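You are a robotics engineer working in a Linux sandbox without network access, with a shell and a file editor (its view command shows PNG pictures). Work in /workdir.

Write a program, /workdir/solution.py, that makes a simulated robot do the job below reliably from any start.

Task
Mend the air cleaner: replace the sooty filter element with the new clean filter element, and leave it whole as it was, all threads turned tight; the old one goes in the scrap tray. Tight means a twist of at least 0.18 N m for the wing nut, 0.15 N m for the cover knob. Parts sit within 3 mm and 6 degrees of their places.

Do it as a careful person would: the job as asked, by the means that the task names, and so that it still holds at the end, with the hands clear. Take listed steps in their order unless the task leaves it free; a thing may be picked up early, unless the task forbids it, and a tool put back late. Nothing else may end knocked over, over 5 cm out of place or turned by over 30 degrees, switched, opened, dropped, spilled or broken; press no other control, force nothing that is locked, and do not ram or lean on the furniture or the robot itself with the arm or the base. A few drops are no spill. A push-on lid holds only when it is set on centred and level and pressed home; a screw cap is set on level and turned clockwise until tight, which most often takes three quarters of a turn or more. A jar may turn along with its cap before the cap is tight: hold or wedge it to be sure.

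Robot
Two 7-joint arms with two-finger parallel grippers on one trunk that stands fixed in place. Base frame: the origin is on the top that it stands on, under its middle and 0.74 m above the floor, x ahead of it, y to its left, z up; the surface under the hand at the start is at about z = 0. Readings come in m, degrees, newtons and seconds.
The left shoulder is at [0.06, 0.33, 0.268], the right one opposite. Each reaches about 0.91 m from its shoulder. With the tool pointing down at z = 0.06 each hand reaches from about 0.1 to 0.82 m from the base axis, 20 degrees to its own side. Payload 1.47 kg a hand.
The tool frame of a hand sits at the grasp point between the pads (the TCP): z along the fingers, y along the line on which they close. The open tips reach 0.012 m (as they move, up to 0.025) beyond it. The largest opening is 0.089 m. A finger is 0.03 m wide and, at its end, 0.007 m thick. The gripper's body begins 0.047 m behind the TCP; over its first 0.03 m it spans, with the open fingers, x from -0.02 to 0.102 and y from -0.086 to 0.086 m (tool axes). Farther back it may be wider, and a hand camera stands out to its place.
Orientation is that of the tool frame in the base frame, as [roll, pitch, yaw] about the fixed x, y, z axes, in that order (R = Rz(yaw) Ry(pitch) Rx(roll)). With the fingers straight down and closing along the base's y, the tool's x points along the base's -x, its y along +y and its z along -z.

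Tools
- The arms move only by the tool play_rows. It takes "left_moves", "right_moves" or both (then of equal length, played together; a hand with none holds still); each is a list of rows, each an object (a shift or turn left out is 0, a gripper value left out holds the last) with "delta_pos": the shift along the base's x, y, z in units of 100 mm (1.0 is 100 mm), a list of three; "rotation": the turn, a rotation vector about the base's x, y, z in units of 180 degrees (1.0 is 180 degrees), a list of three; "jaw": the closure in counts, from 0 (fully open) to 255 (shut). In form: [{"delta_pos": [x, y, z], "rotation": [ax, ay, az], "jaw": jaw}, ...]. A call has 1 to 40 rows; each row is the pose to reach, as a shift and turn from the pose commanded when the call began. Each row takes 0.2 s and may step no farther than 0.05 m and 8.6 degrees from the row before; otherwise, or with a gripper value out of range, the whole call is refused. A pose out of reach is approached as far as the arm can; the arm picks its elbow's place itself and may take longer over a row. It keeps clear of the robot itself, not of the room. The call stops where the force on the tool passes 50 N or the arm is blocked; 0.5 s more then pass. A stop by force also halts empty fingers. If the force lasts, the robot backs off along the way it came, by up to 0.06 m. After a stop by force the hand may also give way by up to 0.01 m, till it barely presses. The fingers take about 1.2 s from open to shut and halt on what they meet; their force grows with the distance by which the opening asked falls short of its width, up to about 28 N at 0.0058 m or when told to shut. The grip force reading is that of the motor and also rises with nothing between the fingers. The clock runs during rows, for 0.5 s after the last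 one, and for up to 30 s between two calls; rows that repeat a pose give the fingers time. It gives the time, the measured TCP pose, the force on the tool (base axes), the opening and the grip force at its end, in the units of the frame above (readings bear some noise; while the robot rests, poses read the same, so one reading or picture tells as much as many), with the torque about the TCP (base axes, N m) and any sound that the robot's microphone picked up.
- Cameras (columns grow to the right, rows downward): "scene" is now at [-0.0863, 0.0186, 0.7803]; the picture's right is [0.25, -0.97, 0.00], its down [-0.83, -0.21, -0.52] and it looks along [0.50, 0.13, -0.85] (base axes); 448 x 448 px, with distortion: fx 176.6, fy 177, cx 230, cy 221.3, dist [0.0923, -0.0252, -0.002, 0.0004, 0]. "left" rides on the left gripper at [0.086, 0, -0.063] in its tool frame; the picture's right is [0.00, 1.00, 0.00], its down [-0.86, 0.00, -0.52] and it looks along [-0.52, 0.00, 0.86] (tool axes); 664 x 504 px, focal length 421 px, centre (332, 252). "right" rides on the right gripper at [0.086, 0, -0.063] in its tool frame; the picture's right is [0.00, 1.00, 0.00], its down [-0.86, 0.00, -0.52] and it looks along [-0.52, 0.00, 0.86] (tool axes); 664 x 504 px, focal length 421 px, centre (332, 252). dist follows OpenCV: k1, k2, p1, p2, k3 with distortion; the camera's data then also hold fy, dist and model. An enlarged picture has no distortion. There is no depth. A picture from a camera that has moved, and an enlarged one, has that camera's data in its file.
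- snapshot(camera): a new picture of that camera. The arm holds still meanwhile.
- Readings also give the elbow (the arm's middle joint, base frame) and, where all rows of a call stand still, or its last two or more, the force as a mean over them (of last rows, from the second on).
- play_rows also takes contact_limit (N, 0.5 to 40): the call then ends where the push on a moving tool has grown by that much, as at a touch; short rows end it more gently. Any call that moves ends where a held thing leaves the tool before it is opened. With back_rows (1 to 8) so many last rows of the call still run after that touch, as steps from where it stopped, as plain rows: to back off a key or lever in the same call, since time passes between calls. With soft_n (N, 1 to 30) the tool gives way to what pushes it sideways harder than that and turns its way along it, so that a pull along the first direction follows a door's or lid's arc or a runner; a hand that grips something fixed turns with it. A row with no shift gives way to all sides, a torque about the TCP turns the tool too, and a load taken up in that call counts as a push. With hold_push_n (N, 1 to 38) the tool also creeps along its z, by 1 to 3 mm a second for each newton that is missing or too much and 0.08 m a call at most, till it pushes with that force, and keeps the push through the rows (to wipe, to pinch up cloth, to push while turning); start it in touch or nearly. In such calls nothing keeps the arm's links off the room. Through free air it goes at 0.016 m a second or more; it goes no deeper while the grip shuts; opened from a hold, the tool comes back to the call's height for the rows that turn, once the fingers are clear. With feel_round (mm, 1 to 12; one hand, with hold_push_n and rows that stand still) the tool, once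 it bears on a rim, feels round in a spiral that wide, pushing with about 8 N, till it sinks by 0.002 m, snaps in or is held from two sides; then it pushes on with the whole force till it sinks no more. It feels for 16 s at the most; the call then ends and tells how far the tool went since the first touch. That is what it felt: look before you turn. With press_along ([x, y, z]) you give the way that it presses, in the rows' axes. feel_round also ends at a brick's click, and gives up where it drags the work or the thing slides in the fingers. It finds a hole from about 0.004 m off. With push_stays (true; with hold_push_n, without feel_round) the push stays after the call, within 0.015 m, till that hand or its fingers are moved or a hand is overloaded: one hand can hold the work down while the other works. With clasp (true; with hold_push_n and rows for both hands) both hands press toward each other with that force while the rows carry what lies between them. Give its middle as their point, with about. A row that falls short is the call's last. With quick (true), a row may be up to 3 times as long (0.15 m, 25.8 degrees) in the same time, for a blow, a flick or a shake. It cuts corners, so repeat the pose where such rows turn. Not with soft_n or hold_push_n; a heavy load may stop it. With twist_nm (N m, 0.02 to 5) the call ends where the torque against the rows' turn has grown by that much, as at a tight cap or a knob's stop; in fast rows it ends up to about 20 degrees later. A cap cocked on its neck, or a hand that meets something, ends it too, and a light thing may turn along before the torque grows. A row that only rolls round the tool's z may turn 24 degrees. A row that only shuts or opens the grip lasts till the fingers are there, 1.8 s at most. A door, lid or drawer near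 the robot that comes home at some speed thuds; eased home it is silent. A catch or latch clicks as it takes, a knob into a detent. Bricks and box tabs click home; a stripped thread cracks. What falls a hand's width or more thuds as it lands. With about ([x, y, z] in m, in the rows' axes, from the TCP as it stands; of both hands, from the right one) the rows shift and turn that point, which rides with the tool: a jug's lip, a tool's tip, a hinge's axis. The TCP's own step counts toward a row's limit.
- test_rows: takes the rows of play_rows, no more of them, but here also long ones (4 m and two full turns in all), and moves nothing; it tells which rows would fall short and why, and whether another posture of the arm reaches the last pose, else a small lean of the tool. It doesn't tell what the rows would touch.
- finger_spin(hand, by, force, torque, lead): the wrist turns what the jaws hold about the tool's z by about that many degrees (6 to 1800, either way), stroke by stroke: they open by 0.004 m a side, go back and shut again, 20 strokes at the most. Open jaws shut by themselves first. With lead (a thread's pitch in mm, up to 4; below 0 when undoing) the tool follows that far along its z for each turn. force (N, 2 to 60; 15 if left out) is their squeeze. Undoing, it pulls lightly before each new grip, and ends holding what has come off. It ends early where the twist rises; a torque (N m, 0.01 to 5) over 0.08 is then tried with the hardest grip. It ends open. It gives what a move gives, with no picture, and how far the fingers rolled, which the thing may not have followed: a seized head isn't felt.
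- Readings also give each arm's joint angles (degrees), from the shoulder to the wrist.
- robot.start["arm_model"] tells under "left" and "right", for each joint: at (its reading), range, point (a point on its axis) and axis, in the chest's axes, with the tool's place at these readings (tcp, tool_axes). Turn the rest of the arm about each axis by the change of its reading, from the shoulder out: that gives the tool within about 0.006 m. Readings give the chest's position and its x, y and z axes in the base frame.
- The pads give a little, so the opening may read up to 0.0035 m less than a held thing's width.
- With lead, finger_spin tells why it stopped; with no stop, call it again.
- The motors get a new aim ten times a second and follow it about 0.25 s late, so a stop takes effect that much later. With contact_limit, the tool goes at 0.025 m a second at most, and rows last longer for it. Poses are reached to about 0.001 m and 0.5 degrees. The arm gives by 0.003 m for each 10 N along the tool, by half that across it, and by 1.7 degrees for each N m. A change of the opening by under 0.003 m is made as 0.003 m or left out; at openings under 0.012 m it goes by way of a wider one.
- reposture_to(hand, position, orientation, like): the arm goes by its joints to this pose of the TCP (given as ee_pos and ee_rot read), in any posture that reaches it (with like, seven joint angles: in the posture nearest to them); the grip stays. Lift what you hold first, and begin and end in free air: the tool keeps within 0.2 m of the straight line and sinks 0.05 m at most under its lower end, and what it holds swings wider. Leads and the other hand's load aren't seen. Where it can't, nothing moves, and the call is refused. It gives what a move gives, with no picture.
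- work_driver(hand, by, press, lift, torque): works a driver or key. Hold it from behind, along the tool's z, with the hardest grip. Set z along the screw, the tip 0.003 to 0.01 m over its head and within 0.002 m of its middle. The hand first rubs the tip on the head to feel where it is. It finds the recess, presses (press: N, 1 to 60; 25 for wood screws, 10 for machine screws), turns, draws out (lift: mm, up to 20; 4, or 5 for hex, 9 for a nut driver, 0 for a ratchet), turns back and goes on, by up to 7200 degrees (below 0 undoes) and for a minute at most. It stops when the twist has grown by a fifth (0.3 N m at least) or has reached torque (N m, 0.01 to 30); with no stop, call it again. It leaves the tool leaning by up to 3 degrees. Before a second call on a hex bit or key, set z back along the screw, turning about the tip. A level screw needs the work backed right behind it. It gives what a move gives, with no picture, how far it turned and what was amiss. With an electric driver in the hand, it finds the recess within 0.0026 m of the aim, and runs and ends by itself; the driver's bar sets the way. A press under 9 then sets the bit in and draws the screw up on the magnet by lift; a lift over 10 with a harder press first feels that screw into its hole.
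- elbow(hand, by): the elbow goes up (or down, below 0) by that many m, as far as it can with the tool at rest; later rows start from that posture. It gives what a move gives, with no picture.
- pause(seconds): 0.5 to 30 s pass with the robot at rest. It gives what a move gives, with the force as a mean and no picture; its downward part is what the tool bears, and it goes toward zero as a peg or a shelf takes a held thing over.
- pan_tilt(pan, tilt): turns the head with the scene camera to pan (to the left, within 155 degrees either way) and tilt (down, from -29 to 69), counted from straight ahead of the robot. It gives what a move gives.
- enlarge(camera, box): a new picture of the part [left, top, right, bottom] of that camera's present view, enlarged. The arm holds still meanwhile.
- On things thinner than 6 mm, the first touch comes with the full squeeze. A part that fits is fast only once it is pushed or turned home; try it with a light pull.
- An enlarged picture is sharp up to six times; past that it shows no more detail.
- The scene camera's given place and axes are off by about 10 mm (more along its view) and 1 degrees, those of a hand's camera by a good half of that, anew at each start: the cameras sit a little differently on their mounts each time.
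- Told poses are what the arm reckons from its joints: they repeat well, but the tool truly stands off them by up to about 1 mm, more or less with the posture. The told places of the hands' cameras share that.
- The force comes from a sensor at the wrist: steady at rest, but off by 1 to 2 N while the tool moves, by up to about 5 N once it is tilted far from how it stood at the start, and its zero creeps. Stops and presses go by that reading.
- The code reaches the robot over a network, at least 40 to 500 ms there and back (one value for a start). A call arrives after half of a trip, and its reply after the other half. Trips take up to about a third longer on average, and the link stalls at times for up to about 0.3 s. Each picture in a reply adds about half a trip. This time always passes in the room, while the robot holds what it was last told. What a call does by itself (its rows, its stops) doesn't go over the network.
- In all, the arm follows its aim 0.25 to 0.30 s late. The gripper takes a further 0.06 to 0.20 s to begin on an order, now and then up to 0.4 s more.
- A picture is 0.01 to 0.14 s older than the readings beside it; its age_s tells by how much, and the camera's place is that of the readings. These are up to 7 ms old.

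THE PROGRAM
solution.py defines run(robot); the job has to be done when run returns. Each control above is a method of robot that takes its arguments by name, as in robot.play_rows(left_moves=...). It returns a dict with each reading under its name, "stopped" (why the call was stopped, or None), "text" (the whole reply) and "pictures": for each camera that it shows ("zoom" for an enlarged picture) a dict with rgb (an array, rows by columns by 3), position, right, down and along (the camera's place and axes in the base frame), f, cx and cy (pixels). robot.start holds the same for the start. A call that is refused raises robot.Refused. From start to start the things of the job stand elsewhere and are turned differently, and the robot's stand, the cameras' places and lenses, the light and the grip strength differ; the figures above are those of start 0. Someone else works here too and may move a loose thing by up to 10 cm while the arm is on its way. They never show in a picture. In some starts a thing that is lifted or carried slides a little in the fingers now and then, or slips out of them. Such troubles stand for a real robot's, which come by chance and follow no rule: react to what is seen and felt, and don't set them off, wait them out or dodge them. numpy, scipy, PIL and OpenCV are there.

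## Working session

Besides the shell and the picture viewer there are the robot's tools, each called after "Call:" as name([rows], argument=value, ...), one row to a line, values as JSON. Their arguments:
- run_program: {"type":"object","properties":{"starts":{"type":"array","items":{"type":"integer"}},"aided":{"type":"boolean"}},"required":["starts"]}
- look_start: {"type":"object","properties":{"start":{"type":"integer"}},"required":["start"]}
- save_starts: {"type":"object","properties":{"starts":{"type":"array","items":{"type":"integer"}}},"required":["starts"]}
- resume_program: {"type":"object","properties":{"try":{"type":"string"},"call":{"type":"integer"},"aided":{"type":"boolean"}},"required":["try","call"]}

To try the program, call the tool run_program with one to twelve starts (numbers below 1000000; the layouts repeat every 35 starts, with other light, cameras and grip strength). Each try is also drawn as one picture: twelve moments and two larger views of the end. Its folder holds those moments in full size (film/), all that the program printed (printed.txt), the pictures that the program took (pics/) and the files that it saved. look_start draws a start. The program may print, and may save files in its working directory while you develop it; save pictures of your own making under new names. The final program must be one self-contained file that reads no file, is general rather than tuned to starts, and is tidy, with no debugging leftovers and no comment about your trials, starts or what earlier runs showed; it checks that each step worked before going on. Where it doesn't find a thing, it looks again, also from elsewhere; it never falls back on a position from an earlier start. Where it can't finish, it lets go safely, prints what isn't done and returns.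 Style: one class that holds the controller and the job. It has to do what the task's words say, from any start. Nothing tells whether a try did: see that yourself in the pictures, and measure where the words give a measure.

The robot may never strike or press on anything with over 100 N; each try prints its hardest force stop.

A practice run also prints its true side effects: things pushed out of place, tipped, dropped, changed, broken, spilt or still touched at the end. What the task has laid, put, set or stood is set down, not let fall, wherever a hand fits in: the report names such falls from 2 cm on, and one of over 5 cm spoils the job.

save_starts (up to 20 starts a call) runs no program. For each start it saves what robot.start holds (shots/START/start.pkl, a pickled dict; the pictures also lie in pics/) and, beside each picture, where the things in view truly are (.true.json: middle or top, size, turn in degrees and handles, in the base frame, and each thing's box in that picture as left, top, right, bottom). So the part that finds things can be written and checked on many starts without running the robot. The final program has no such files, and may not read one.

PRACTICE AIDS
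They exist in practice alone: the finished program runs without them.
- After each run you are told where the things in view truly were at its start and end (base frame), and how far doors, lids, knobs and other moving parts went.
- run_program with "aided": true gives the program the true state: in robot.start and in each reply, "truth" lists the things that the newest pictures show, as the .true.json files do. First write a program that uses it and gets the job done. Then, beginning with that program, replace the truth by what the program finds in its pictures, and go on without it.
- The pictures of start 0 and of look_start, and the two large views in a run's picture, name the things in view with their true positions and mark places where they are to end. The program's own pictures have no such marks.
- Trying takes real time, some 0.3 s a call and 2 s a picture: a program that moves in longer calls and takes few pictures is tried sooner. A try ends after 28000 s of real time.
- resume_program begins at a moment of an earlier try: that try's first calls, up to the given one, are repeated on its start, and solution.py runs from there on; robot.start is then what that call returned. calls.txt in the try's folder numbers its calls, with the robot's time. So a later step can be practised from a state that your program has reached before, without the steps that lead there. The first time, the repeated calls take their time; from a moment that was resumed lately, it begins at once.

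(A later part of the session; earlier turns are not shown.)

```bash
cd /workdir; cat src/60_taking.py src/65_placing.py
```

```text
    # ------------------------------------------------------------------ taking parts

    def upright(self, pose, z=0.0):
        return self.frame(*pose[:2, 3], z, self.yaw_of(pose))

    def place_of(self, name):
        return self.things["cleaner"] @ self.stack[name] if name in self.stack else self.things[name]

    def forget(self, name):
        (self.stack if name in self.stack else self.things).pop(name)

    def grip(self, name, yaw=0.0, lean=0.0):
        """The grip on a standing part with this turn and lean of the hand. An upright one is best,
        and so is the one with which the part came off the cleaner."""
        part = PARTS[name]
        height = part["grip"] - PADS + 0.013 * abs(np.sin(np.radians(lean)))
        pads = self.frame(part.get("slack", 0) * lean / 60, 0, height, 0, lean, 180)
        change = abs(self.wrap(yaw - self.grasps.get(name, yaw)))
        return Grip(self.frame(yaw=yaw) @ pads @ self.frame(z=-PADS), part["span"], part["opening"],
                    abs(lean) / 12 + (0 if change < 1 else 4 if change > 179 else 30))

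    def backed_off(self, station, distance):
        """The station that lies back from this one on the steepest way between the jaws."""
        across = self.tool_frame(station)[:3, 1]
        way = UP[:3] - across * across[2]
        return station + np.append(distance * way / np.linalg.norm(way), np.zeros(3))

    def grasp_paths(self, name, pose, leans=UPRIGHT):
        """For each way to take a part, the stations that the hand has to pass, and its grip."""
        threaded = name in self.stack and "twist" in PARTS[name]
        if name in self.things and self.fallen(pose):
            grips = self.pinches(name, pose)
        else:
            pose = self.upright(pose, pose[2, 3])
            yaws = np.arange(0, 360, 15) - self.yaw_of(pose) if threaded else PARTS[name]["yaws"]
            grips = [self.grip(name, yaw, lean) for yaw, lean in itertools.product(yaws, leans)]
        if not grips:
            return np.zeros((0, 3, 6)), grips
        foot = self.lowest(name, pose)
        low = np.array([self.station_at(pose @ grip.pose) for grip in grips])
        high = low + UP * (CLEAR_Z - foot if foot > ALOFT else 0.08)
        near = np.array([self.backed_off(station, 0.045) for station in low])
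        stops = (high, near, low, low + HALF_TURN, high + HALF_TURN)
        return np.stack(stops[:5 if threaded else 3], axis=1), grips

    def in_the_way(self, name):
        """What the hand can't keep clear of when it takes a part."""
        return name, *self.surroundings(name, self.place_of(name))[1]

    def effort(self, hand, paths, opening, ignore):
        """How awkward the best of these paths is for an arm; infinite if it can follow none."""
        choices = self.best_postures(hand, paths, self.hand_balls(opening), ignore,
                                     other_posture=self.rests.get(self.other(hand)))
        return choices[0][2] if choices else np.inf

    def effort_to_take(self, hand, name, leans=UPRIGHT):
        paths, grips = self.grasp_paths(name, self.place_of(name), leans)
        if not grips:
            return np.inf
        return self.effort(hand, paths, max(grip.opening for grip in grips), self.in_the_way(name))

    def sight_cleaner(self, view):
        """Measure the cleaner anew, since the arm's reckoning varies a little with its posture."""
        pose, merit = self.measure([view], [("cleaner", np.eye(4))], self.things["cleaner"],
                                   (0.003, 0.003, 0.002, 0.6, 0, 0), self.mounted() + view["held"])
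        if merit > 0.5:
            self.things["cleaner"] = self.upright(pose)

    def sight_on_cleaner(self, view, name):
        """Measure the uppermost part on the cleaner; tell whether it shows about at its seat."""
        self.refine_mount(view["hand"], [view])
        self.sight_cleaner(view)
        others = [(other, pose) for other, pose in self.mounted() if other != name]
        threaded = "twist" in PARTS[name]
        reach = ((0.0005, 0.0005, 0.005, PARTS[name]["period"] / 2, 0, 0) if threaded
                 else (0.004, 0.004, 0.005, 8, 3, 3))
        pose, merit = self.measure([view], [(name, np.eye(4))], self.place_of(name), reach, others,
                                   ("cleaner",))
        if merit > SURE:
            self.note_mounted(name, pose)
        return merit > SURE

    def note_mounted(self, name, pose):
        """Note how a part sits on the cleaner. A threaded one can only be somewhere on the stud."""
        pose = np.linalg.inv(self.things["cleaner"]) @ pose
        if "twist" in PARTS[name]:
            pose = self.frame(z=max(pose[2, 3], PARTS[name]["seat"] - 0.0005), yaw=self.yaw_of(pose))
        self.stack[name] = pose

    def sight_on_table(self, view, name):
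        """Measure a loose thing; tell whether it shows about where and as it is expected."""
        last = self.things[name]
        base = self.upright(last, last[2, 3])
        lie = np.linalg.inv(base) @ last
        turn = PARTS[name]["period"] / 2 if "twist" in PARTS[name] and not self.fallen(last) else 20
        around, ignore = self.surroundings(name, last)
        pose, merit = self.measure([view], [(name, lie)], base, (0.016, 0.016, 0.0015, turn, 0, 0),
                                   around + view["held"], ignore)
        if merit > SURE:
            self.things[name] = self.upright(pose, last[2, 3]) @ lie
        return merit > SURE

    def line_up(self, hand, name, leans):
        """Bring the open hand over a part and look. Returns the path and the grip, or two None."""
        blind = []
        for _ in range(3):
            paths, grips = self.grasp_paths(name, self.place_of(name), leans)
            if not grips:
                break
            prices = np.array([grip.price for grip in grips], float)
            for yaw in blind:
                prices += 10 * (np.abs(self.wrap(paths[:, 0, 3] - yaw)) < 50)
            k = self.approach(hand, paths, max(grip.opening for grip in grips),
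                              self.in_the_way(name), prices)
            if k is None:
                break
            self.set_jaws(hand, grips[k].opening)
            view, here = self.look(hand), self.station(hand)
            if (self.sight_on_cleaner if name in self.stack else self.sight_on_table)(view, name):
                for path, grip in zip(*self.grasp_paths(name, self.place_of(name), leans)):
                    if (np.abs(self.wrap(path[0, 3:] - here[3:])).sum() < 7.5
                            and np.linalg.norm(path[0, :2] - here[:2]) < 0.012):
                        return path, grip
            else:
                blind.append(here[3])
                if name in self.things or len(blind) == 2:
                    self.find(hand, name)
        return None, None

    def take(self, hand, name, leans):
        """Grasp a part and lift it, off its thread if it has one; tell whether the hand has it."""
        path, grip = self.line_up(hand, name, leans)
        if path is None:
            return False
        part, on_cleaner = PARTS[name], name in self.stack
        self.spans[hand] = grip.span
        self.move(hand, path[0])
        self.move(hand, path[1] + UP * on_cleaner * max(0, 0.215 - path[1, 2]))
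        self.move(hand, path[2], step=0.005, contact_limit=6)
        taken = np.linalg.norm(self.station(hand)[:3] - path[2, :3]) < 0.003
        if taken and on_cleaner and "twist" in part:
            taken, grip = self.unscrew(hand, name), self.grip(name)
        elif taken:
            self.set_jaws(hand, grip.span - 0.005 if "soft" in part else 0.0)
            taken = self.feels(hand)
        if not taken:
            self.let_go(hand, grip.opening, path[0, 2])
            return False
        if on_cleaner and "twist" not in part:
            self.grasps.setdefault(name, self.yaw_of(grip.pose))
        self.loads[hand] = name, np.linalg.inv(grip.pose)
        self.forget(name)
        self.move_to_height(hand, path[0, 2], step=0.01)
        self.check_load()
        return True

    def feels(self, hand):
        """Whether the jaws press on something of the right breadth; in doubt, they feel twice."""
        for _ in range(2):
            if (-0.008 < self.width(hand) - self.spans[hand] < 0.005
                    and self.state[hand + "_grip_force"] > 0.6):
                return True
            self.call("pause", seconds=0.5)
        return False

    def holder(self):
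        return next((hand for hand in SIDE if self.loads[hand]), None)

    def check_load(self):
        if self.holder() and not self.feels(self.holder()):
            raise self.Slipped

    def askew(self, hand):
        """Whether the load sits otherwise in the jaws than it does in a plain upright grip."""
        name, held = self.loads[hand]
        grip = np.linalg.inv(held)
        sag = grip[2, 3] - PARTS[name]["grip"]
        return np.hypot(*grip[:2, 3]) > 0.006 or not -0.006 < sag < 0.012 or self.tilt_of(grip @ FLIP) > 8

    def sight_load(self, hand, view):
        """Measure how the load sits in the jaws, which may squeeze it flatter."""
        name, held = self.loads[hand]
        squeeze = np.diag([1, self.width(hand) / self.spans[hand] if "soft" in PARTS[name] else 1, 1, 1])
        best = SURE
        for play in sorted({3, PARTS[name].get("play", 3)}):
            pose, merit = self.measure([view], [(name, squeeze @ FLIP @ held)], view["tool"] @ FLIP,
                                       (0.008, 0.0015, 0.012, play, 12, 0))
            if merit > best:
                best, view["held"] = merit, [(name, pose @ FLIP @ held)]
                self.loads[hand] = name, np.linalg.inv(view["tool"]) @ pose @ FLIP @ held
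            if merit > 0.75:
                break

    def carry(self, hand, paths, ignore=(), prices=0.0):
        """Take the load to the start of one of the paths and see how it sits in the jaws there.
        Returns the path's number and the view, or two None."""
        k = self.approach(hand, paths, ignore=ignore, prices=prices)
        self.check_load()
        if k is None:
            return None, None
        view = self.look(hand)
        self.sight_load(hand, view)
        return k, view

    # ------------------------------------------------------------------ setting parts down

    def station_for(self, hand, pose):
        """The station at which the load has this pose."""
        return self.station_at(pose @ np.linalg.inv(self.loads[hand][1]))

    def lower(self, hand, z, guarded):
        """Sink till the load touches, which is expected at height z. Returns how much higher it
        did. An early touch counts only if it is felt twice."""
        if self.station(hand)[2] > z + guarded:
            self.move_to_height(hand, z + guarded)
        short = self.station(hand)[2] - z
        for _ in range(5):
            if short < 0.008 or self.move_to_height(hand, z + 0.006, step=0.004, contact_limit=4):
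                self.move_to_height(hand, z - 0.005, step=0.002, contact_limit=3)
            self.check_load()
            before, short = short, self.station(hand)[2] - z
            if short < 0.003 or short > before - 0.0015:
                break
        return short

    def let_go(self, hand, opening, height):
        """Open the jaws and rise to a height, with the hand upright again if it leant but little."""
        self.loads[hand] = None
        self.set_jaws(hand, opening)
        clear = self.backed_off(self.station(hand), RETREAT)
        self.move(hand, clear, step=0.012)
        tilted = self.tilt_of(self.frame(*clear)) > 10
        self.move(hand, [*clear[:2], max(height, clear[2]), clear[3], *clear[4:] * tilted])

    def set_down(self, hand, pose):
        """Rest the load on the table or in the tray, at a pose under the hand, and let go of it."""
        name, goal, hover = self.loads[hand][0], self.station_for(hand, pose), self.station(hand)[2]
        self.move(hand, [*goal[:2], hover, *goal[3:]])
        if self.lower(hand, goal[2], 0.035) > 0.016:
            self.move_to_height(hand, hover)
            self.shun(pose)
            return False
        opening = self.spans[hand] + 0.016 if self.askew(hand) else PARTS[name]["opening"]
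        self.let_go(hand, opening, goal[2] + 0.08)
        self.things[name] = pose
        return True

    def drop_paths(self, grip, poses):
        """The paths on which a hand looks at these places, sets a part down there and leaves."""
        low = np.array([self.station_at(pose @ grip) for pose in poses])
        return np.stack([low + 0.21 * UP, low, [self.backed_off(each, RETREAT) for each in low]], axis=1)

    def resting_pose(self, hand):
        name, held = self.loads[hand]
        return self.rightest(name, np.linalg.inv(held), self.spans[hand])

    def set_aside(self, hand, heir=None):
        """Set the load down on bare table, where the heir, if there is one, can take it upright.
        What can't be held upright is left leaning so that it tips onto its foot."""
        name, held = self.loads[hand]
        spots, lie = self.spots({hand, heir or hand}, name), self.resting_pose(hand)
        for first in range(0, len(spots), 6):
            offers = [(self.frame(*spot, yaw), price)
                      for spot, price in spots[first:first + 6] for yaw in range(0, 360, 45)]
            if heir:
                offers = self.within_reach(heir, name, offers)
            if not offers:
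                continue
            poses, prices = zip(*offers)
            k, view = self.carry(hand, self.drop_paths(lie @ np.linalg.inv(held), poses), prices=prices)
            if view:
                self.note_table(view)
                if self.at(self.leeway(name), poses[k][:3, 3]) < 0.004:
                    return False
                if not self.set_down(hand, poses[k] @ self.resting_pose(hand)):
                    return False
                if self.fallen(self.things[name]) or not self.sight_on_table(self.look(hand), name):
                    self.find(hand, name)
                return True
        return False

    def within_reach(self, hand, name, offers):
        """Those of the offered poses at which a hand could take a part, priced by its effort."""
        paths = [self.grasp_paths(name, pose)[0] for pose, _ in offers]
        choices = self.best_postures(hand, np.concatenate(paths),
                                     self.hand_balls(PARTS[name]["opening"]), height=SAFE_Z,
                                     other_posture=self.rests.get(self.other(hand)))
        efforts = {k // len(paths[0]): cost for k, _, cost in reversed(choices)}
        return [(offers[k][0], offers[k][1] + cost) for k, cost in efforts.items()]

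    def tray_poses(self):
        return [self.things["tray"] @ self.frame(x, y, TRAY_FLOOR + 0.0008 * abs(tilt), yaw + flip, tilt)
                for x, y, yaw, tilt in IN_TRAY for flip in (0, 180)]

    def scrap(self, hand):
        """Stand the load in the scrap tray, and check that it is in there."""
        (name, held), before = self.loads[hand], self.things["tray"]
        if self.askew(hand):
            self.set_aside(hand, hand)
            return False
        prices = np.repeat(np.abs(IN_TRAY) @ (60, 60, 0.05, 0.3), 2)
        k, view = self.carry(hand, self.drop_paths(np.linalg.inv(held), self.tray_poses()),
                             ("tray",), prices)
        if view is None:
            return False
        if not self.sight_on_table(view, "tray"):
            self.find(hand, "tray")
            return False
        if (abs(self.wrap(self.yaw_of(self.things["tray"]) - self.yaw_of(before))) > 25
                or not self.set_down(hand, self.tray_poses()[k])):
            return False
        self.things[name] = self.upright(self.things[name], TRAY_FLOOR)
        view = self.look(hand)
        for each in ("tray", name):
            if not self.sight_on_table(view, each):
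                self.find(hand, each)
        cloud = self.apply(np.linalg.inv(self.things["tray"]) @ self.place_of(name), self.shape(name)[2])
        return bool(np.all(np.abs(cloud[:, :2]) < np.array(PARTS["tray"]["size"][:2]) / 2 + 0.004))
```

```bash
cd /workdir; cat src/70_fitting.py src/80_job.py src/90_run.py; cat dev/d_log.py dev/d_full.py dev/d_drop.py; cat /tmp/mem.py
```

```text
    # ------------------------------------------------------------------ fitting parts

    def seat_of(self, name, yaw):
        """Where a part belongs on the cleaner; the sleeve has to follow the element."""
        below = self.stack.get("new element", np.eye(4)) if name == "sleeve" else np.eye(4)
        return self.things["cleaner"] @ self.upright(below, PARTS[name]["seat"]) @ self.frame(yaw=yaw)

    def seated(self, name):
        """Whether a part on the cleaner was last seen at its seat."""
        x, y, z, yaw, pitch, roll = self.numbers_of(self.stack[name])
        turn = 0.0 if "twist" in PARTS[name] else self.wrap(yaw, 180)
        return (np.linalg.norm([x, y, z - PARTS[name]["seat"]]) < 0.0027
                and np.linalg.norm([turn, pitch, roll]) < 4.5)

    def fit(self, hand):
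        """Put the load on the cleaner, screw it tight if it has a thread, and check how it sits."""
        name = self.loads[hand][0]
        part, threaded = PARTS[name], "twist" in PARTS[name]
        if self.askew(hand):
            self.set_aside(hand, hand)
            return False
        yaws = range(0, 360, 15) if threaded else (0, 180)
        low = np.array([self.station_for(hand, self.seat_of(name, yaw)) for yaw in yaws])
        high = low + UP * (CLEAR_Z - part["seat"])
        stops = (high, low, low - HALF_TURN, high - HALF_TURN) if threaded else (high, low)
        prices = (0, 8) if name in self.grasps else 0
        k, view = self.carry(hand, np.stack(stops, axis=1), ("cleaner",), prices)
        if view is None or self.askew(hand):
            return False
        self.sight_cleaner(view)
        seat = self.seat_of(name, yaws[k])
        if threaded:
            seat = seat @ self.frame(yaw=low[k, 3] - self.station_for(hand, seat)[3])
        goal = self.station_for(hand, seat)
        self.move(hand, [*goal[:2], high[k, 2], *goal[3:]])
        if not self.slip_on(hand, name, seat, goal) or threaded and not self.screw_on(hand, name, seat):
            self.move_to_height(hand, high[k, 2], step=0.01)
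            return False
        self.let_go(hand, part["opening"], CLEAR_Z + 0.02)
        self.stack[name] = np.linalg.inv(self.things["cleaner"]) @ seat
        return self.sight_on_cleaner(self.look(hand), name) and self.seated(name)

    def slip_on(self, hand, name, seat, goal):
        """Bring the load down over the stud, to its seat or its thread; tell whether it got there.
        A stiff part that catches feels for the way in, and the seat is moved to where it is found."""
        part = PARTS[name]
        z = goal[2] + 0.0045 * ("twist" in part)
        short = self.lower(hand, z, 0.183 - part["seat"])
        if "soft" in part:
            return short < 0.012
        if short > 0.003:
            self.play(hand, [self.station(hand)], hold_push_n=5, feel_round=4)
            self.aim[hand] = self.tool(hand)
            self.check_load()
            seat[:2, 3] += self.station(hand)[:2] - goal[:2]
        return self.station(hand)[2] < z + 0.003

    # ------------------------------------------------------------------ threads

    def roll(self, hand, turn, lead=0.0, **options):
        """Turn the hand about the upright through its grasp point, following a thread."""
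        here = self.plumb(*self.station(hand)[:4])
        goal = here + self.plumb(0, 0, lead * turn / 360, turn)
        return self.play(hand, self.line(here, goal, turn=23), **options)

    def wind(self, hand, start, turn, **options):
        """Turn a part on its thread, and shift start towards where the stud draws the hand."""
        done = self.roll(hand, turn, LEAD, **options)
        start[:2] += np.clip((self.tool(hand)[:2, 3] - start[:2]) / 2, -0.001, 0.001)
        return done

    def regrip(self, hand, name, start, turn):
        """Let go of a threaded part, roll back by about this turn to start, and shut the jaws."""
        here = self.station(hand)
        centred = self.plumb(*start[:3], here[3])
        back = self.plumb(*start[:3], here[3] + turn + self.wrap(start[3] - here[3] - turn))
        self.play(hand, [PARTS[name]["opening"], *self.line(here, centred),
                         *self.line(centred, back, turn=23), 0.0])

    def on_thread(self, hand):
        """Whether what the jaws hold resists a light pull."""
        force, height, z = self.force(hand)[2], self.tool(hand)[2, 3], self.station(hand)[2]
        self.move_to_height(hand, z + 0.003)
        resists = self.force(hand)[2] < force - 2.5 and self.tool(hand)[2, 3] < height + 0.0007
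        resists = resists or not self.move_to_height(hand, z + 0.008, step=0.002, contact_limit=4)
        if resists:
            self.move_to_height(hand, z)
        return resists

    def unscrew(self, hand, name):
        """Undo a thread by half turns, till a light pull lifts the part."""
        start = self.station(hand)
        ahead = (self.yaw_of(self.place_of(name)) - start[3]) % PARTS[name]["period"]
        self.roll(hand, ahead)
        self.set_jaws(hand, 0.0)
        for count in range(25):
            if not (self.wind(hand, start, 180 if count else 180 - ahead) and self.feels(hand)):
                return False
            if not self.on_thread(hand):
                return True
            start[2] += LEAD / 2 * (count < 13)
            self.regrip(hand, name, start, -180)
        return False

    def twist(self, hand):
        return self.state[hand + "_ft_torque"][2]

    def start_thread(self, hand, seat):
        """Turn the load half round about its own axis; tell whether its thread has taken."""
        circle = np.array([self.station_for(hand, seat @ self.frame(yaw=-yaw))
                           for yaw in np.arange(0, 181, 7.5)])
        circle[:, 2] = self.station(hand)[2] - 0.0007
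        for _ in range(2):
            self.play(hand, circle)
            if self.on_thread(hand):
                return True
            self.play(hand, circle[::-1] + 0.002 * UP)
        return False

    def screw_on(self, hand, name, seat):
        """Run the load down its thread by half turns and tighten it by small ones. The twist is
        read right after each of those, since the pads creep, and judged by the last three."""
        start = self.plumb(*seat[:2, 3], seat[2, 3] + PARTS[name]["grip"] + 0.001, self.station(hand)[3])
        if not self.start_thread(hand, seat):
            return False
        idle = []
        for _ in range(24):
            self.regrip(hand, name, start, 180)
            idle.append(self.twist(hand))
            if self.wind(hand, start, -180, twist_nm=0.12):
                continue
            twists = [0.0, 0.0]
            while (left := 90 + self.wrap(self.station(hand)[3] - start[3] + 90)) > 2:
                if not self.roll(hand, -min(left, 4)):
                    return False
                twists.append(self.twist(hand) - np.median(idle))
                if np.mean(twists[-3:]) > PARTS[name]["twist"]:
                    return True
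        return False

    # ------------------------------------------------------------------ the job

    def effort_to_scrap(self, hand):
        paths = self.drop_paths(self.grip("old element").pose, self.tray_poses())
        return self.effort(hand, paths, ELEMENT["opening"], ("tray",))

    def choose_hand(self):
        """The arm that has the easier work at the cleaner and can do the most without help."""
        costs = {}
        for hand in SIDE:
            costs[hand] = sum(min(self.effort_to_take(hand, name), 200) for name in ("nut", "sleeve"))
            costs[hand] += min(self.effort_to_take(hand, "new element"), DETOUR)
            costs[hand] += min(self.effort_to_scrap(hand), DETOUR)
            costs[hand] += 2 * max(0, 10 - len(self.spots([hand], "cover")))
        return min(costs, key=costs.get)

    def choose_taker(self, name, hand, setbacks):
        """Which hand is to take a part that this one needs, and how it may lean; None if no hand
        can get at it."""
        efforts = {}
        for way in itertools.product((hand, self.other(hand)),
                                     [UPRIGHT] if name in self.stack else [UPRIGHT, LEANS]):
            taker, leans = way
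            extra = DETOUR + (taker not in self.mounts) + 2 * (leans == LEANS) if efforts else 0
            extra += 0.7 * DETOUR * setbacks[way]
            if extra < min(efforts.values(), default=np.inf):
                efforts[way] = self.effort_to_take(taker, name, leans) + extra
        return min(efforts, key=efforts.get) if min(efforts.values()) < np.inf else None

    def pick_up(self, name, hand, way, setbacks):
        """Take a part in the chosen way. If there is none, look at it closely, and then drag it."""
        if way:
            self.take_turn(way[0])
            if self.take(way[0], name, way[1]):
                return
            self.shun(self.place_of(name))
        elif name in self.things:
            if setbacks[None] and self.lowest(name, self.things[name]) < ALOFT:
                self.drag(name)
            else:
                self.take_turn(hand)
                self.find(hand, name)
        setbacks[way] += 1
        if setbacks.total() > 8:
            raise RuntimeError(f"the {name} could not be taken")

    def transfer(self, name, hand, deliver=None):
        """Have a hand take a part and deliver it, or just see to it that it could. The other hand
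        passes on what is out of its reach, and takes over if it keeps failing."""
        setbacks, failures = Counter(), 0
        for _ in range(24):
            try:
                if not self.holder():
                    way = self.choose_taker(name, hand, setbacks)
                    if way == (hand, UPRIGHT) and not deliver and not self.fallen(self.place_of(name)):
                        return
                    self.pick_up(name, hand, way, setbacks)
                if deliver and self.loads[hand] and deliver(hand):
                    return
                if self.holder():
                    failures += 1
                    hand = hand if failures % 4 else self.other(hand)
                    if not (deliver and self.loads[hand]) or failures % 4 == 2:
                        self.set_aside(self.holder(), hand)
                        setbacks.clear()
            except self.Slipped:
                self.find_slipped(self.holder())
        raise RuntimeError(f"the {name} could not be moved to its place")

    def mend(self):
        self.survey()
        for hand in SIDE:
            self.rest(hand)
        hand = self.choose_hand()
        for name in reversed(AS_FOUND[1:]):
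            self.transfer(name, hand, self.set_aside)
        self.transfer("new element", hand)
        efforts = {arm: self.effort_to_scrap(arm) + DETOUR * (arm != hand) for arm in SIDE}
        self.transfer("old element", min(efforts, key=efforts.get), self.scrap)
        self.undone.remove("old element")
        for name in AS_LEFT:
            self.transfer(name, hand, self.fit)
            self.undone.remove(name)
        for hand in SIDE:
            self.rest(hand)

    def give_up(self, reason):
        """Say what isn't done, set down whatever is held and take the hands away."""
        print(f"Not finished: {reason}. Not put in place: {', '.join(self.undone) or 'nothing'}.")
        for hand in SIDE:
            with contextlib.suppress(self.robot.Refused, self.Slipped, RuntimeError):
                if self.loads[hand]:
                    self.set_aside(hand)
            with contextlib.suppress(self.robot.Refused, self.Slipped):
                if self.loads[hand]:
                    height = self.station(hand)[2]
                    self.move_to_height(hand, 0.02, step=0.005, contact_limit=4)
                    self.let_go(hand, self.spans[hand] + 0.016, height)
                self.rest(hand)


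def run(robot):
    job = AirCleanerJob(robot)
    try:
        job.mend()
    except (RuntimeError, robot.Refused) as trouble:
        job.give_up(trouble)

import sys,pickle,time
np.set_printoptions(precision=4,suppress=True,linewidth=200)
TRUE={'cleaner':'filter cover','leaflet':'air cleaner leaflet','tray':'scrap tray','new element':'clean filter element','old element':'sooty filter element','sleeve':'foam sleeve','plate':'filter plate','nut':'wing nut','cover':'filter cover','knob':'cover knob'}
T0=time.time()
class Dev(AirCleanerJob):
    ncall=0; truth={}; fresh={}; nview=0
    def say(self,*a): print('[%d %.0f %.0f]'%(self.ncall,self.state['time'],time.time()-T0),*a)
    def call(self,control,**a):
        t=time.time()
        try: rep=super().call(control,**a)
        except self.robot.Refused as e:
            self.say('   REFUSED',control,e); raise
        except self.Slipped:
            self.ncall+=1; self.say('SLIPPED in',control); raise
        self.ncall+=1
        if rep.get('truth'):
            self.fresh={t['name']:t for t in rep['truth'] if 'centre' in t}; self.truth.update(self.fresh)
        if control=='snapshot':
            p=dict(rep['pictures'][a['camera']]); p['rgb']=cv2.imencode('.jpg',p['rgb'],[cv2.IMWRITE_JPEG_QUALITY,98,cv2.IMWRITE_JPEG_SAMPLING_FACTOR,cv2.IMWRITE_JPEG_SAMPLING_FACTOR_444])[1].tobytes()
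            self.nview+=1
            with open('log.pkl','ab') as f: pickle.dump(dict(n=self.ncall,hand=a['camera'],pic=p,state={k:v for k,v in self.state.items() if k not in('pictures','arm_model')},truth=rep.get('truth'),mem=self.memory()),f)
            self.say('   look',self.nview-1,a['camera'],self.station(a['camera']))
        elif control=='test_rows': self.say('   test',rep['text'][:200])
        elif control!='pause':
            h=a.get('hand') or ('left' if 'left_moves' in a else 'right')
            extra=[l for l in rep['text'].split('\n') if not l.startswith(('left_','right_','time','chest','head')) and 'joints allow' not in l and l.strip()]
            self.say('  ',control[:4],h[0],len(a.get(h+'_moves',())),{k:v for k,v in a.items() if k not in('hand','left_moves','right_moves','position','orientation','like')} or '',np.array([*self.state[h+'_ee_pos'],self.state[h+'_ee_rot'][2]]),'w',self.width(h),self.state[h+'_grip_force'],'F',self.force(h),'Tz',self.state[h+'_ft_torque'][2],'q',np.round(self.state[h+'_joint angles']).astype(int),(' | '.join(extra))[:260])
        return rep
    def memory(self): return {k:getattr(self,k) for k in('lenses','mounts','wood','bare','brink','things','stack','loads','spans','grasps','rests','aim','hand') if hasattr(self,k)}
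    def off(self,name,pose):
        t=self.fresh.get(TRUE[name]) or self.truth.get(TRUE[name])
        if not t: return ''
        c=self.apply(pose,(0,0,t['size'][2]/2))
        return 'err %s %s%s'%(np.round([*(c[:2]-t['centre'][:2])*1000,(pose[2,3]-t['foot_top_z'][0])*1000*(name!='cleaner'),self.wrap(self.yaw_of(pose)-t['yaw'],PARTS[name]['period'])],1),'tilt %s'%t['tilt'] if t['tilt'] else '','' if TRUE[name] in self.fresh else '(old)')
    def search(self,name,views,*a,**k):
        t=time.time(); pose,sc=super().search(name,views,*a,**k); self.say('search',name,len(views),self.numbers_of(pose)[:4],'%.2f'%sc,self.off(name,pose),'%.1fs'%(time.time()-t)); return pose,sc
    def measure(self,views,group,pose,reach,*a,**k):
        t=time.time(); p,m=super().measure(views,group,pose,reach,*a,**k); d=self.numbers_of(np.linalg.inv(pose)@p)
        self.say('measure',group[0][0],'shift',np.round([*d[:3]*1000,*d[3:]],1),'merit %.2f'%m,self.off(group[0][0],p@group[0][1]),'%.1fs'%(time.time()-t)); return p,m
    def approach(self,hand,options,*a,**k):
        t=time.time(); r=super().approach(hand,options,*a,**k); self.say('approach',hand,len(options),'->',r,'%.1fs'%(time.time()-t)); return r
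    def tr(self,name):
        t=self.fresh.get(TRUE[name]); return t and 'TRUE %s yaw %s tilt %s'%(t['centre'],t['yaw'],t['tilt'])
    def make_out(self,name,views,place):
        p,m=super().make_out(name,views,place); self.say('MADE OUT',name,self.apply(p,(0,0,PARTS[name]['size'][2]/2)),'yaw %.0f tilt %.0f merit %.2f'%(self.yaw_of(p),self.tilt_of(p),m),self.tr(name)); return p,m
    def line_up(self,hand,name,leans):
        p,g=super().line_up(hand,name,leans)
        self.say('LINE UP',hand,name,None if p is None else (p[2].round(3),'span %.4f price %.1f after %.0f'%(g.span,g.price,self.tilt_of(self.rightest(name,g.pose,g.span))))); return p,g
    def take(self,hand,name,leans):
        r=super().take(hand,name,leans); self.say('TAKE',hand,name,r); return r
    def set_down(self,hand,pose):
        self.say('SET DOWN',self.loads[hand][0],'tilt %.0f'%self.tilt_of(pose),self.station_for(hand,pose).round(3)); r=super().set_down(hand,pose); self.say('SET DOWN ->',r); return r
    def fit(self,hand):
        n=self.loads[hand][0]; r=super().fit(hand); self.say('FIT',n,r); return r
    def scrap(self,hand):
        r=super().scrap(hand); self.say('SCRAP',r); return r
    def drag(self,name):
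        self.say('DRAG',name); super().drag(name)
    def find(self,hand,name):
        self.say('FIND',name); super().find(hand,name); self.say('FOUND',name,'stack' if name in self.stack else '',self.numbers_of(self.place_of(name)).round(3))
def run(robot):
    sys.stdout=open('out.txt','w',buffering=1)
    j=Dev(robot)
    try: j.mend(); print('DONE')
    except RuntimeError as e: print('GAVE UP',e); j.give_up(e)
    except Exception:
        import traceback; traceback.print_exc(file=sys.stdout)

class Dropper(Dev):
    """Practice only: lets go of loads on the way, to exercise the recovery."""
    left=None; drops=0; chance=0.4
    def call(self,control,**a):
        h=self.holder(); rows=h and a.get(h+'_moves')
        if not h: self.left=None
        if control=='play_rows' and rows and not any('jaw' in r for r in rows):
            if self.left is None:
                r=self.dice; name=self.loads[h][0]
                p=self.chance*(0.3 if name in self.dropped else 1)
                self.left=(r.uniform(0.02,0.14) if r.uniform()<0.6 else r.uniform(0.14,0.45)) if r.uniform()<p else 1e9
            run=np.cumsum(np.linalg.norm(np.diff([[0,0,0]]+[r['delta_pos'] for r in rows],axis=0),axis=1))/10
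            if run[-1]>self.left and 'contact_limit' not in a:
                k=int(np.searchsorted(run,self.left)); rows=[dict(r) for r in rows[:k+4]]
                for r in rows[k:]: r['jaw']=int(255*(1-(self.spans[h]+0.007)/OPEN))
                rows+=rows[-1:]*2
                self.dropped.add(self.loads[h][0]); self.left=None
                super().call(control,**{h+'_moves':rows[:40]}); self.say('DROPPED',self.loads[h][0],self.tool(h)[:3,3]); raise self.Slipped
            self.left-=run[-1]
        return super().call(control,**a)
def run(robot):
    sys.stdout=open('out.txt','w',buffering=1)
    j=Dropper(robot); j.dropped=set(); j.dice=np.random.default_rng(int(abs(robot.start['right_ee_pos'][0])*1e4+robot.start['pictures']['left']['rgb'].sum()))
    try: j.mend(); print('DONE')
    except RuntimeError as e: print('GAVE UP',e); j.give_up(e)
    except Exception:
        import traceback; traceback.print_exc(file=sys.stdout)
import resource,runpy,sys
sys.argv=['plan.py','6']
runpy.run_path('/workdir/dev/plan.py',run_name='__main__')
print('peak MB',resource.getrusage(resource.RUSAGE_SELF).ru_maxrss/1024)
```

```bash
cd /workdir; cat dev/t43.py; python3 dev/t43.py 2>&1 | tail -80
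```

```text
import re,glob,sys
for f in sorted(glob.glob('runs/03[3458]_start*/out.txt')):
    held=None; out=[]; grip=None; lastlook=False
    for l in open(f):
        m=re.search(r'TAKE (\w+) ([a-z ]+) True',l)
        if m: held=m[2]; out.append('|'+held[:3]+('(%d)'%grip if held=='sleeve' else '')); 
        m=re.search(r' w ([\d.]+) ([\d.]+) F',l)
        if m: grip=float(m[2])
        if 'SLIPPED' in l or 'FIND' in l and held: out.append('SLIP'); held=None
        if 'SET DOWN ->' in l or re.search('FIT .* True',l) or 'SCRAP' in l: held=None
        m=re.search(r'measure ([a-z ]+) shift \[\s*(\S+)\s+(\S+)\s+(\S+)\s+(\S+)\s+(\S+)',l)
        if m and m[1]==held and lastlook:
            x,z,p=float(m[2]),float(m[4]),float(m[6])
            if abs(z)>2 or abs(x)>2.5 or abs(p)>3: out.append('[x%.0f z%.0f p%.0f]'%(x,z,p))
        lastlook=' look ' in l
    s=''.join(out); s=re.sub(r'\|(kno|cov|nut|pla|old|new)(?=\||$)','',s)
    print(f[5:-8],s)
033_start0 |sle(17)|sle(1)
033_start11 |sle(14)|sle(1)[x-2 z2 p-6]
033_start15 |sle(12)|sle(1)SLIP|sle(1)[x4 z1 p-5]|plaSLIP
033_start34 |sle(12)
033_start4 |kno[x-0 z-2 p0]|sle(13)|old[x0 z-5 p0]|sle(1)
033_start6 |sle(16)|sle(2)
034_start1 |knoSLIP|kno[x-3 z-6 p4]|sle(15)SLIP|sle(2)|sle(1)|plaSLIP|covSLIP|kno[x-2 z-6 p4]|kno[x-2 z-5 p4]SLIP
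034_start12 |cov[x-0 z-5 p0]|sle(13)|oldSLIP|oldSLIP|newSLIP|sle(2)SLIP|sle(1)|sle(1)|plaSLIP|nut[x8 z-15 p1]|nutSLIP|cov[x0 z-5 p0]
034_start14 |kno[x-1 z-2 p0]|covSLIP|nut[x-2 z-2 p-4]|sle(16)|oldSLIP|oldSLIP
034_start18 |nut[x-0 z3 p1]|sle(15)|sle(1)
034_start2 |nut[x1 z3 p-9]|plaSLIP|sle(16)|oldSLIP|sle(1)|nut[x-3 z-2 p2][x4 z4 p-2]
034_start22 |knoSLIP|kno[x-4 z-6 p2]|nut[x0 z2 p-6]|sle(13)|sle(2)[x0 z-2 p0]|kno[x-4 z-8 p3]|knoSLIP
034_start25 |sle(14)|sle(0)[x1 z-5 p0]|covSLIP|kno[x-4 z-4 p-10]
034_start26 |sle(16)|new[x9 z0 p8]|sle(1)SLIP|sle(1)|plaSLIP
034_start33 |nutSLIP|sle(16)|sle(1)|plaSLIP|covSLIP|knoSLIP
034_start34 |plaSLIP|plaSLIP|sle(12)|newSLIP
034_start8 |kno[x-6 z5 p1]|sle(13)|oldSLIP|sle(1)[x-0 z-4 p0]
034_start9 |knoSLIP|sle(13)|sle(1)|nutSLIP|covSLIP
035_start106 |nut[x-1 z0 p-5]|sle(15)|sle(1)
035_start110 |kno[x0 z-4 p0]|cov[x0 z-4 p-0]|sle(15)[x1 z-4 p0]|new[x-1 z-3 p-4]|new[x0 z-2 p0]|sle(2)[x1 z-3 p0]|kno[x-0 z-3 p0]
035_start114 |covSLIP|cov[x1 z-6 p0]SLIP
035_start115 |sle(15)|sle(1)[x0 z-4 p0]|pla[x-0 z-2 p-0]
035_start118 |knoSLIP|cov[x2 z-2 p4]|sle(13)[x2 z-4 p0]|sle(2)[x-0 z-7 p-0]|sle(1)[x1 z-2 p1][x-2 z1 p-6]|sle(2)[x-2 z0 p-6]|sle(1)[x-1 z-3 p0]|cov[x0 z-7 p-0][x-6 z11 p-12]
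035_start119 |sle(13)|newSLIP|sle(1)
035_start120 |sle(13)|sle(1)[x1 z-9 p0]SLIP|sle(1)|sle(1)|pla[x-2 z2 p-8]
035_start123 |sle(13)|sle(1)[x2 z-3 p1][x-2 z-6 p-6]|sle(1)[x-2 z-0 p-6]|sle(1)[x0 z-3 p-0]|pla[x-0 z1 p-5]
035_start126 |nut[x1 z4 p4]|sle(14)|sle(1)[x0 z-4 p0]|nut[x-1 z-2 p0]|kno[x-1 z-3 p0]
035_start128 |sle(16)|sle(2)[x1 z-5 p0]|pla[x-0 z-2 p0]
035_start130 |sle(13)|new[x-1 z-7 p0]|sle(1)[x2 z-3 p0][x-2 z-8 p-5]|sle(1)|pla[x5 z5 p-9]|plaSLIP|nutSLIP
035_start139 |nut[x-0 z1 p-4]|sle(11)[x0 z-5 p-0]|sle(1)[x0 z-2 p0]|pla[x0 z-2 p1]
038_start148 |kno[x3 z-2 p1]|cov[x3 z0 p1]|nut[x3 z-2 p1]|sle(15)|old[x3 z-0 p1]|sle(1)[x-3 z2 p-7]
038_start149 |sle(16)|sle(2)
038_start152 |sle(11)[x1 z-3 p0]|old[x-0 z-7 p-1]|new[x-0 z-12 p2]SLIP
038_start153 |nut[x0 z-3 p-1]
038_start154 |sle(12)|sle(1)SLIP
038_start155 |plaSLIP|sle(16)SLIP
038_start158 |kno[x-1 z-2 p0]|sle(12)|sle(1)[x0 z-3 p0]
038_start161 |sle(12)SLIP|sle(1)|sle(1)SLIP|sle(2)[x1 z-4 p0]|sle(2)[x-0 z-3 p0]|cov[x-0 z-6 p-0]
038_start163 |sle(13)|sle(1)SLIP|sle(14)
038_start165 |kno[x-1 z-2 p0]|nut[x-1 z0 p-4]|sle(15)[x0 z-4 p1]|new[x-1 z-0 p-3]|sle(1)|cov[x0 z-3 p-0]
038_start170 |sle(14)|sle(2)
038_start172 |nut[x0 z-2 p-0]|sle(16)[x0 z-7 p1]|sle(1)|pla[x-0 z-3 p1]|nut[x2 z0 p-6]
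```

```bash
cd /workdir; ls runs | tail -40; for s in 154 161 163 165; do echo == $s; grep -n -B6 -A1 "FIND sleeve" runs/038_start$s/out.txt | cut -c1-260 | head -40; done
```

```text
033_start34
033_start4
033_start6
034_start1
034_start12
034_start14
034_start18
034_start2
034_start22
034_start25
034_start26
034_start33
034_start34
034_start8
034_start9
035_start106
035_start110
035_start114
035_start115
035_start118
035_start119
035_start120
035_start123
035_start126
035_start128
035_start130
035_start139
037_start139
038_start148
038_start149
038_start152
038_start153
038_start154
038_start155
038_start158
038_start161
038_start163
038_start165
038_start170
038_start172
== 154
426-[357 1057 1800]    play r 6  [  0.227   -0.2506   0.4365 -44.2   ] w 0.0517 1.7 F [ 0.   0.1 -0.8] Tz 0.03 q [ 62 -53 -14 120 -12 112  94] 
427-[358 1062 1808]    play r 19  [ 0.0157  0.1169  0.3947 39.8   ] w 0.0517 0.8 F [-0.1  0.3 -0.2] Tz 0.03 q [72 -5 22 94  2 90 54] 
428-[361 1066 1814] SLIPPED in play_rows
429-[362 1068 1816]    play r 1  [ 0.0553  0.0985  0.3182 42.7   ] w 0.072 0.1 F [-0.6  0.1 -0.5] Tz 0.02 q [ 70 -10  19 113   4  77  45] 
430-[363 1070 1818]    play r 5  [ 0.0548  0.0978  0.3779 42.7   ] w 0.072 0.1 F [ 0.1  0.5 -0.5] Tz 0.04 q [ 69 -10  19 102   3  87  45] 
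431-[364 1072 1820]    play r 1  [ 0.0548  0.0978  0.3779 42.7   ] w 0.072 0.0 F [ 0.1  0.3 -0.6] Tz 0.03 q [ 69 -10  19 102   3  87  45] 
432:[364 1072 1820] FIND sleeve
433-[365 1077 1826]    play r 10  [  0.0397   0.1242   0.3784 120.    ] w 0.072 0.1 F [-0.3  0.  -0.4] Tz 0.02 q [ 72  -4  19  96   1  88 -28] 
--
607-[476 1450 2375] measure sleeve shift [ 2.8  4.7 -0.1  4.5  2.9  1.3] merit 0.29 err [623.2  34.4 791.3  47.2] (old) 0.7s
608-[476 1450 2376] measure sleeve shift [  1.2   0.6  -4.   -4.3 -13.2  -2.4] merit 0.31 err [612.5  -4.2 783.  -30.4] (old) 0.6s
609-[476 1450 2377] measure sleeve shift [ 0.8  0.5 -0.  -0.1  0.   0. ] merit 0.70 err [621.   43.  764.6  59.1] (old) 0.9s
610-[476 1450 2378] measure sleeve shift [ 0.5 -0.   0.  -0.3 -0.  -0. ] merit 0.72 err [621.4  43.4 764.6  58.9] (old) 0.8s
611-[476 1450 2379] MADE OUT sleeve [0.0484 0.1114 0.0335] yaw 45 tilt 69 merit 0.72 None
612-[476 1450 2379] FOUND sleeve  [ 0.035  0.125  0.026 44.942 -0.151 68.68 ]
613:[476 1450 2380] FIND sleeve
614-[477 1450 2396]    test every row is in reach
== 161
341-[298 830 1472]    repo r 0  [  0.2373  -0.3458   0.4194 -45.9   ] w 0.056 12.9 F [-0.3 -0.1 -0.4] Tz 0.0 q [ -2 -54   1 126  -3 106  44] 
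342-[299 834 1479]    repo r 0  [ -0.0802  -0.5595   0.3934 179.9   ] w 0.056 12.1 F [-0.2  0.2 -0.7] Tz 0.0 q [-150  -41   17  122   11   97   44] 
343-[302 840 1490] SLIPPED in play_rows
344-[303 842 1492]    play r 1  [ -0.0798  -0.5597   0.2591 180.    ] w 0.072 0.0 F [-0.2  0.3 -0.3] Tz 0.0 q [-148  -46   21  147   15   77   43] 
345-[304 844 1494]    play r 6  [ -0.0798  -0.5598   0.3193 180.    ] w 0.072 0.0 F [ 0.1 -0.1 -0.4] Tz -0.01 q [-149  -45   18  137   13   86   44] 
346-[305 845 1495]    play r 1  [ -0.0798  -0.5598   0.3191 180.    ] w 0.072 0.0 F [-0.1  0.2 -0.3] Tz -0.01 q [-149  -45   18  137   13   86   44] 
347:[305 845 1495] FIND sleeve
348-[306 847 1499]    play r 2  [ -0.1099  -0.5594   0.319  180.    ] w 0.072 0.0 F [ 0.   0.1 -0.2] Tz 0.01 q [-150  -40   16  135   10   84   42] 
--
396-[334 930 1642]    play r 8 {'contact_limit': 4} [  0.0674  -0.6003   0.0535 -88.    ] w 0.0364 1.6 F [ 3.6  4.7 -2.3] Tz 0.61 q [-147  -76  106  147   35   63   -4] 
397-[335 932 1645]    play r 6 {'contact_limit': 3} [  0.0678  -0.6004   0.0444 -88.    ] w 0.0368 1.5 F [ 3.2  4.5 -2.3] Tz 0.56 q [-148  -76  107  147   36   62   -4] stopped in row 6 (right hand): the force on the tool changed by as much as was asked; the c
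398-[336 933 1647]    play r 1  [  0.0678  -0.6004   0.0443 -88.1   ] w 0.0576 0.0 F [ 3.3  4.6 -2.4] Tz 0.58 q [-148  -76  107  147   36   62   -4] 
399-[337 935 1650]    play r 5  [  0.1144  -0.5876   0.0795 -88.    ] w 0.0576 0.1 F [ 3.4  4.7 -2.6] Tz 0.6 q [-142  -74  100  143   30   72    0] 
400-[338 936 1651]    play r 2  [  0.1144  -0.5881   0.1275 -88.    ] w 0.0576 0.1 F [ 3.5  4.7 -2.2] Tz 0.59 q [-139  -74   92  144   25   77   -4] 
401-[338 936 1651] SET DOWN -> True
402:[338 936 1651] FIND sleeve
403-[339 939 1654]    play r 4  [  0.1143  -0.5873   0.2608 -87.8   ] w 0.0576 0.2 F [ 3.5  4.8 -2.3] Tz 0.6 q [-137  -74   72  137   10   88  -13] 
--
521-[421 1158 2000]    play r 1  [ 0.0742 -0.592   0.129  88.8   ] w 0.0752 0.1 F [ 0.   0.1 -0.4] Tz 0.01 q [ -30  -60  -58  161  -50   71 -135] 
522-[421 1158 2000] TAKE right sleeve False
523-[421 1158 2001] approach right 2 -> 0 0.0s
524-[422 1159 2002]    play r 1  [ 0.0742 -0.592   0.1287 88.8   ] w 0.0752 0.0 F [ 0.   0.1 -0.4] Tz 0.01 q [ -30  -60  -58  161  -50   71 -135] 
525-[424 1161 2005]    look 45 right [ 0.0742 -0.592   0.1287 88.8    -0.2    -0.3   ]
526-[424 1161 2007] measure sleeve shift [17.1 13.8 -0.   2.   0.   0. ] merit 0.11 err [  2.2 -48.1   0.4  -1.3]  1.8s
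527:[424 1161 2007] FIND sleeve
528-[425 1166 2013]    play r 4  [ 0.0738 -0.5924  0.2604 88.8   ] w 0.0752 0.1 F [-0.3  0.  -0.4] Tz 0.01 q [ -27  -62  -40  145  -34   91 -138] 
--
572-[450 1241 2147] TAKE right sleeve True
573-[451 1249 2165]    play r 7  [  0.0583  -0.5265   0.395  -88.1   ] w 0.0508 0.1 F [ 0.2 -0.2 -0.4] Tz 0.02 q [-37 -60 -21 127 -20 110  33] 
574-[454 1253 2170] SLIPPED in reposture_to
575-[455 1254 2171]    play r 1  [  0.0581  -0.5267   0.3947 -88.2   ] w 0.072 0.1 F [ 0.2  0.1 -0.5] Tz 0.01 q [-37 -60 -21 127 -20 110  33] 
576-[456 1256 2173]    play r 5  [  0.0586  -0.5269   0.455  -88.1   ] w 0.072 0.0 F [ 0.2  0.1 -0.6] Tz 0.01 q [-36 -53 -20 114 -18 116  32] 
577-[457 1257 2175]    play r 1  [  0.0585  -0.5269   0.4547 -88.2   ] w 0.072 0.0 F [ 0.2  0.1 -0.6] Tz 0.01 q [-36 -53 -20 114 -18 116  32] 
578:[457 1257 2175] FIND sleeve
579-[458 1259 2177]    play r 2  [  0.0585  -0.5569   0.4545 -90.    ] w 0.072 0.0 F [-0.1  0.5 -0.2] Tz 0.01 q [-36 -49 -23 112 -19 114  31] 
== 163
561-[460 1315 2299]    play r 4  [  0.2381   0.1615   0.2579 159.7   ] w 0.0516 1.9 F [ 0.4 -0.4 -0.2] Tz 0.0 q [ 41  11  32 101  -6  70 -85] 
562-[461 1319 2305]    play r 11  [ 0.0985 -0.1772  0.2759 91.1   ] w 0.052 2.0 F [-0.2  0.2  0.2] Tz 0.0 q [ 38 -75  18 154  18 100 -45] 
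563-[464 1323 2310] SLIPPED in play_rows
564-[465 1325 2312]    play r 1  [ 0.0995 -0.1703  0.261  90.3   ] w 0.072 0.0 F [0.  0.1 0.3] Tz 0.01 q [ 38 -74  20 156  20  97 -44] 
565-[466 1327 2314]    play r 6  [ 0.0993 -0.1701  0.3206 90.3   ] w 0.072 0.2 F [0.1 0.1 0.1] Tz -0.01 q [ 37 -69  17 145  16 103 -44] 
566-[467 1328 2315]    play r 1  [ 0.0992 -0.1699  0.3204 90.3   ] w 0.072 0.2 F [0.  0.1 0.2] Tz 0.0 q [ 37 -69  17 145  16 103 -44] 
567:[467 1328 2315] FIND sleeve
568-[468 1331 2320]    play r 1  [ 0.0994 -0.1703  0.3298 90.3   ] w 0.072 0.1 F [-0.2  0.   0.2] Tz -0.01 q [ 37 -68  16 143  16 104 -44] 
== 165
529-[445 1258 2195]    play r 9 {'contact_limit': 6} [ -0.1     -0.5693   0.0496 -45.    ] w 0.0753 0.0 F [-0.7  0.   0.8] Tz 0.0 q [-53 -52 -82 160 -67  57 -32] 
530-[446 1261 2198]    play r 1  [ -0.1003  -0.5693   0.0497 -45.    ] w 0.0519 2.4 F [-1.1  0.3  2. ] Tz 0.0 q [-53 -52 -82 160 -67  58 -32] stopped in row 1 (right hand): the held thing left the tool; the commanded pose is now the measured one
531-[447 1264 2202]    play r 8  [ -0.1001  -0.5695   0.1287 -44.9   ] w 0.0507 0.1 F [-0.7  0.   0.6] Tz 0.0 q [-60 -58 -62 156 -53  71 -37] 
532-[450 1268 2207]    play r 1  [ -0.1001  -0.5695   0.1285 -44.9   ] w 0.0718 0.0 F [-0.8  0.2  0.7] Tz -0.01 q [-60 -58 -63 156 -53  71 -37] 
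533-[451 1270 2208]    play r 5  [ -0.1001  -0.5692   0.1894 -44.9   ] w 0.0718 0.0 F [-0.8  0.1  0.5] Tz 0.0 q [-60 -61 -53 151 -45  80 -38] 
534-[452 1271 2209]    play r 1  [ -0.1002  -0.5692   0.1891 -44.9   ] w 0.0718 0.0 F [-0.7  0.1  0.6] Tz -0.01 q [-60 -61 -53 151 -45  80 -38] 
535:[452 1271 2209] FIND sleeve
536-[453 1273 2212]    play r 2  [ -0.1     -0.5696   0.2606 -44.9   ] w 0.0718 0.1 F [-1.2  0.2  0.6] Tz 0.0 q [-59 -60 -44 141 -37  90 -40] 
--
576-[474 1342 2314] TAKE right sleeve False
577-[475 1343 2316]    play r 2  [ -0.0949  -0.5645   0.1285 -45.4   ] w 0.0749 0.1 F [-0.9  0.   0.5] Tz -0.01 q [-62 -57 -60 158 -51  70 -38] 
578-[475 1343 2316] approach right 2 -> 1 1.5s
579-[476 1345 2317]    play r 1  [ -0.095   -0.5645   0.1286 -45.4   ] w 0.0749 0.0 F [-1.   0.   0.5] Tz -0.01 q [-62 -57 -60 158 -51  70 -38] 
580-[478 1346 2320]    look 52 right [ -0.0949  -0.5645   0.1286 -45.4      0.       0.2   ]
581-[478 1346 2323] measure sleeve shift [12.2 -7.9  0.1  3.5  0.   0. ] merit 0.11 err [59.3  8.9  0.4  7.3]  2.9s
582:[478 1346 2323] FIND sleeve
583-[479 1355 2332]    play r 4  [ -0.094   -0.5642   0.2601 -45.4   ] w 0.0749 0.0 F [-1.3  0.   0.7] Tz -0.01 q [-61 -60 -42 143 -36  89 -40] 
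```

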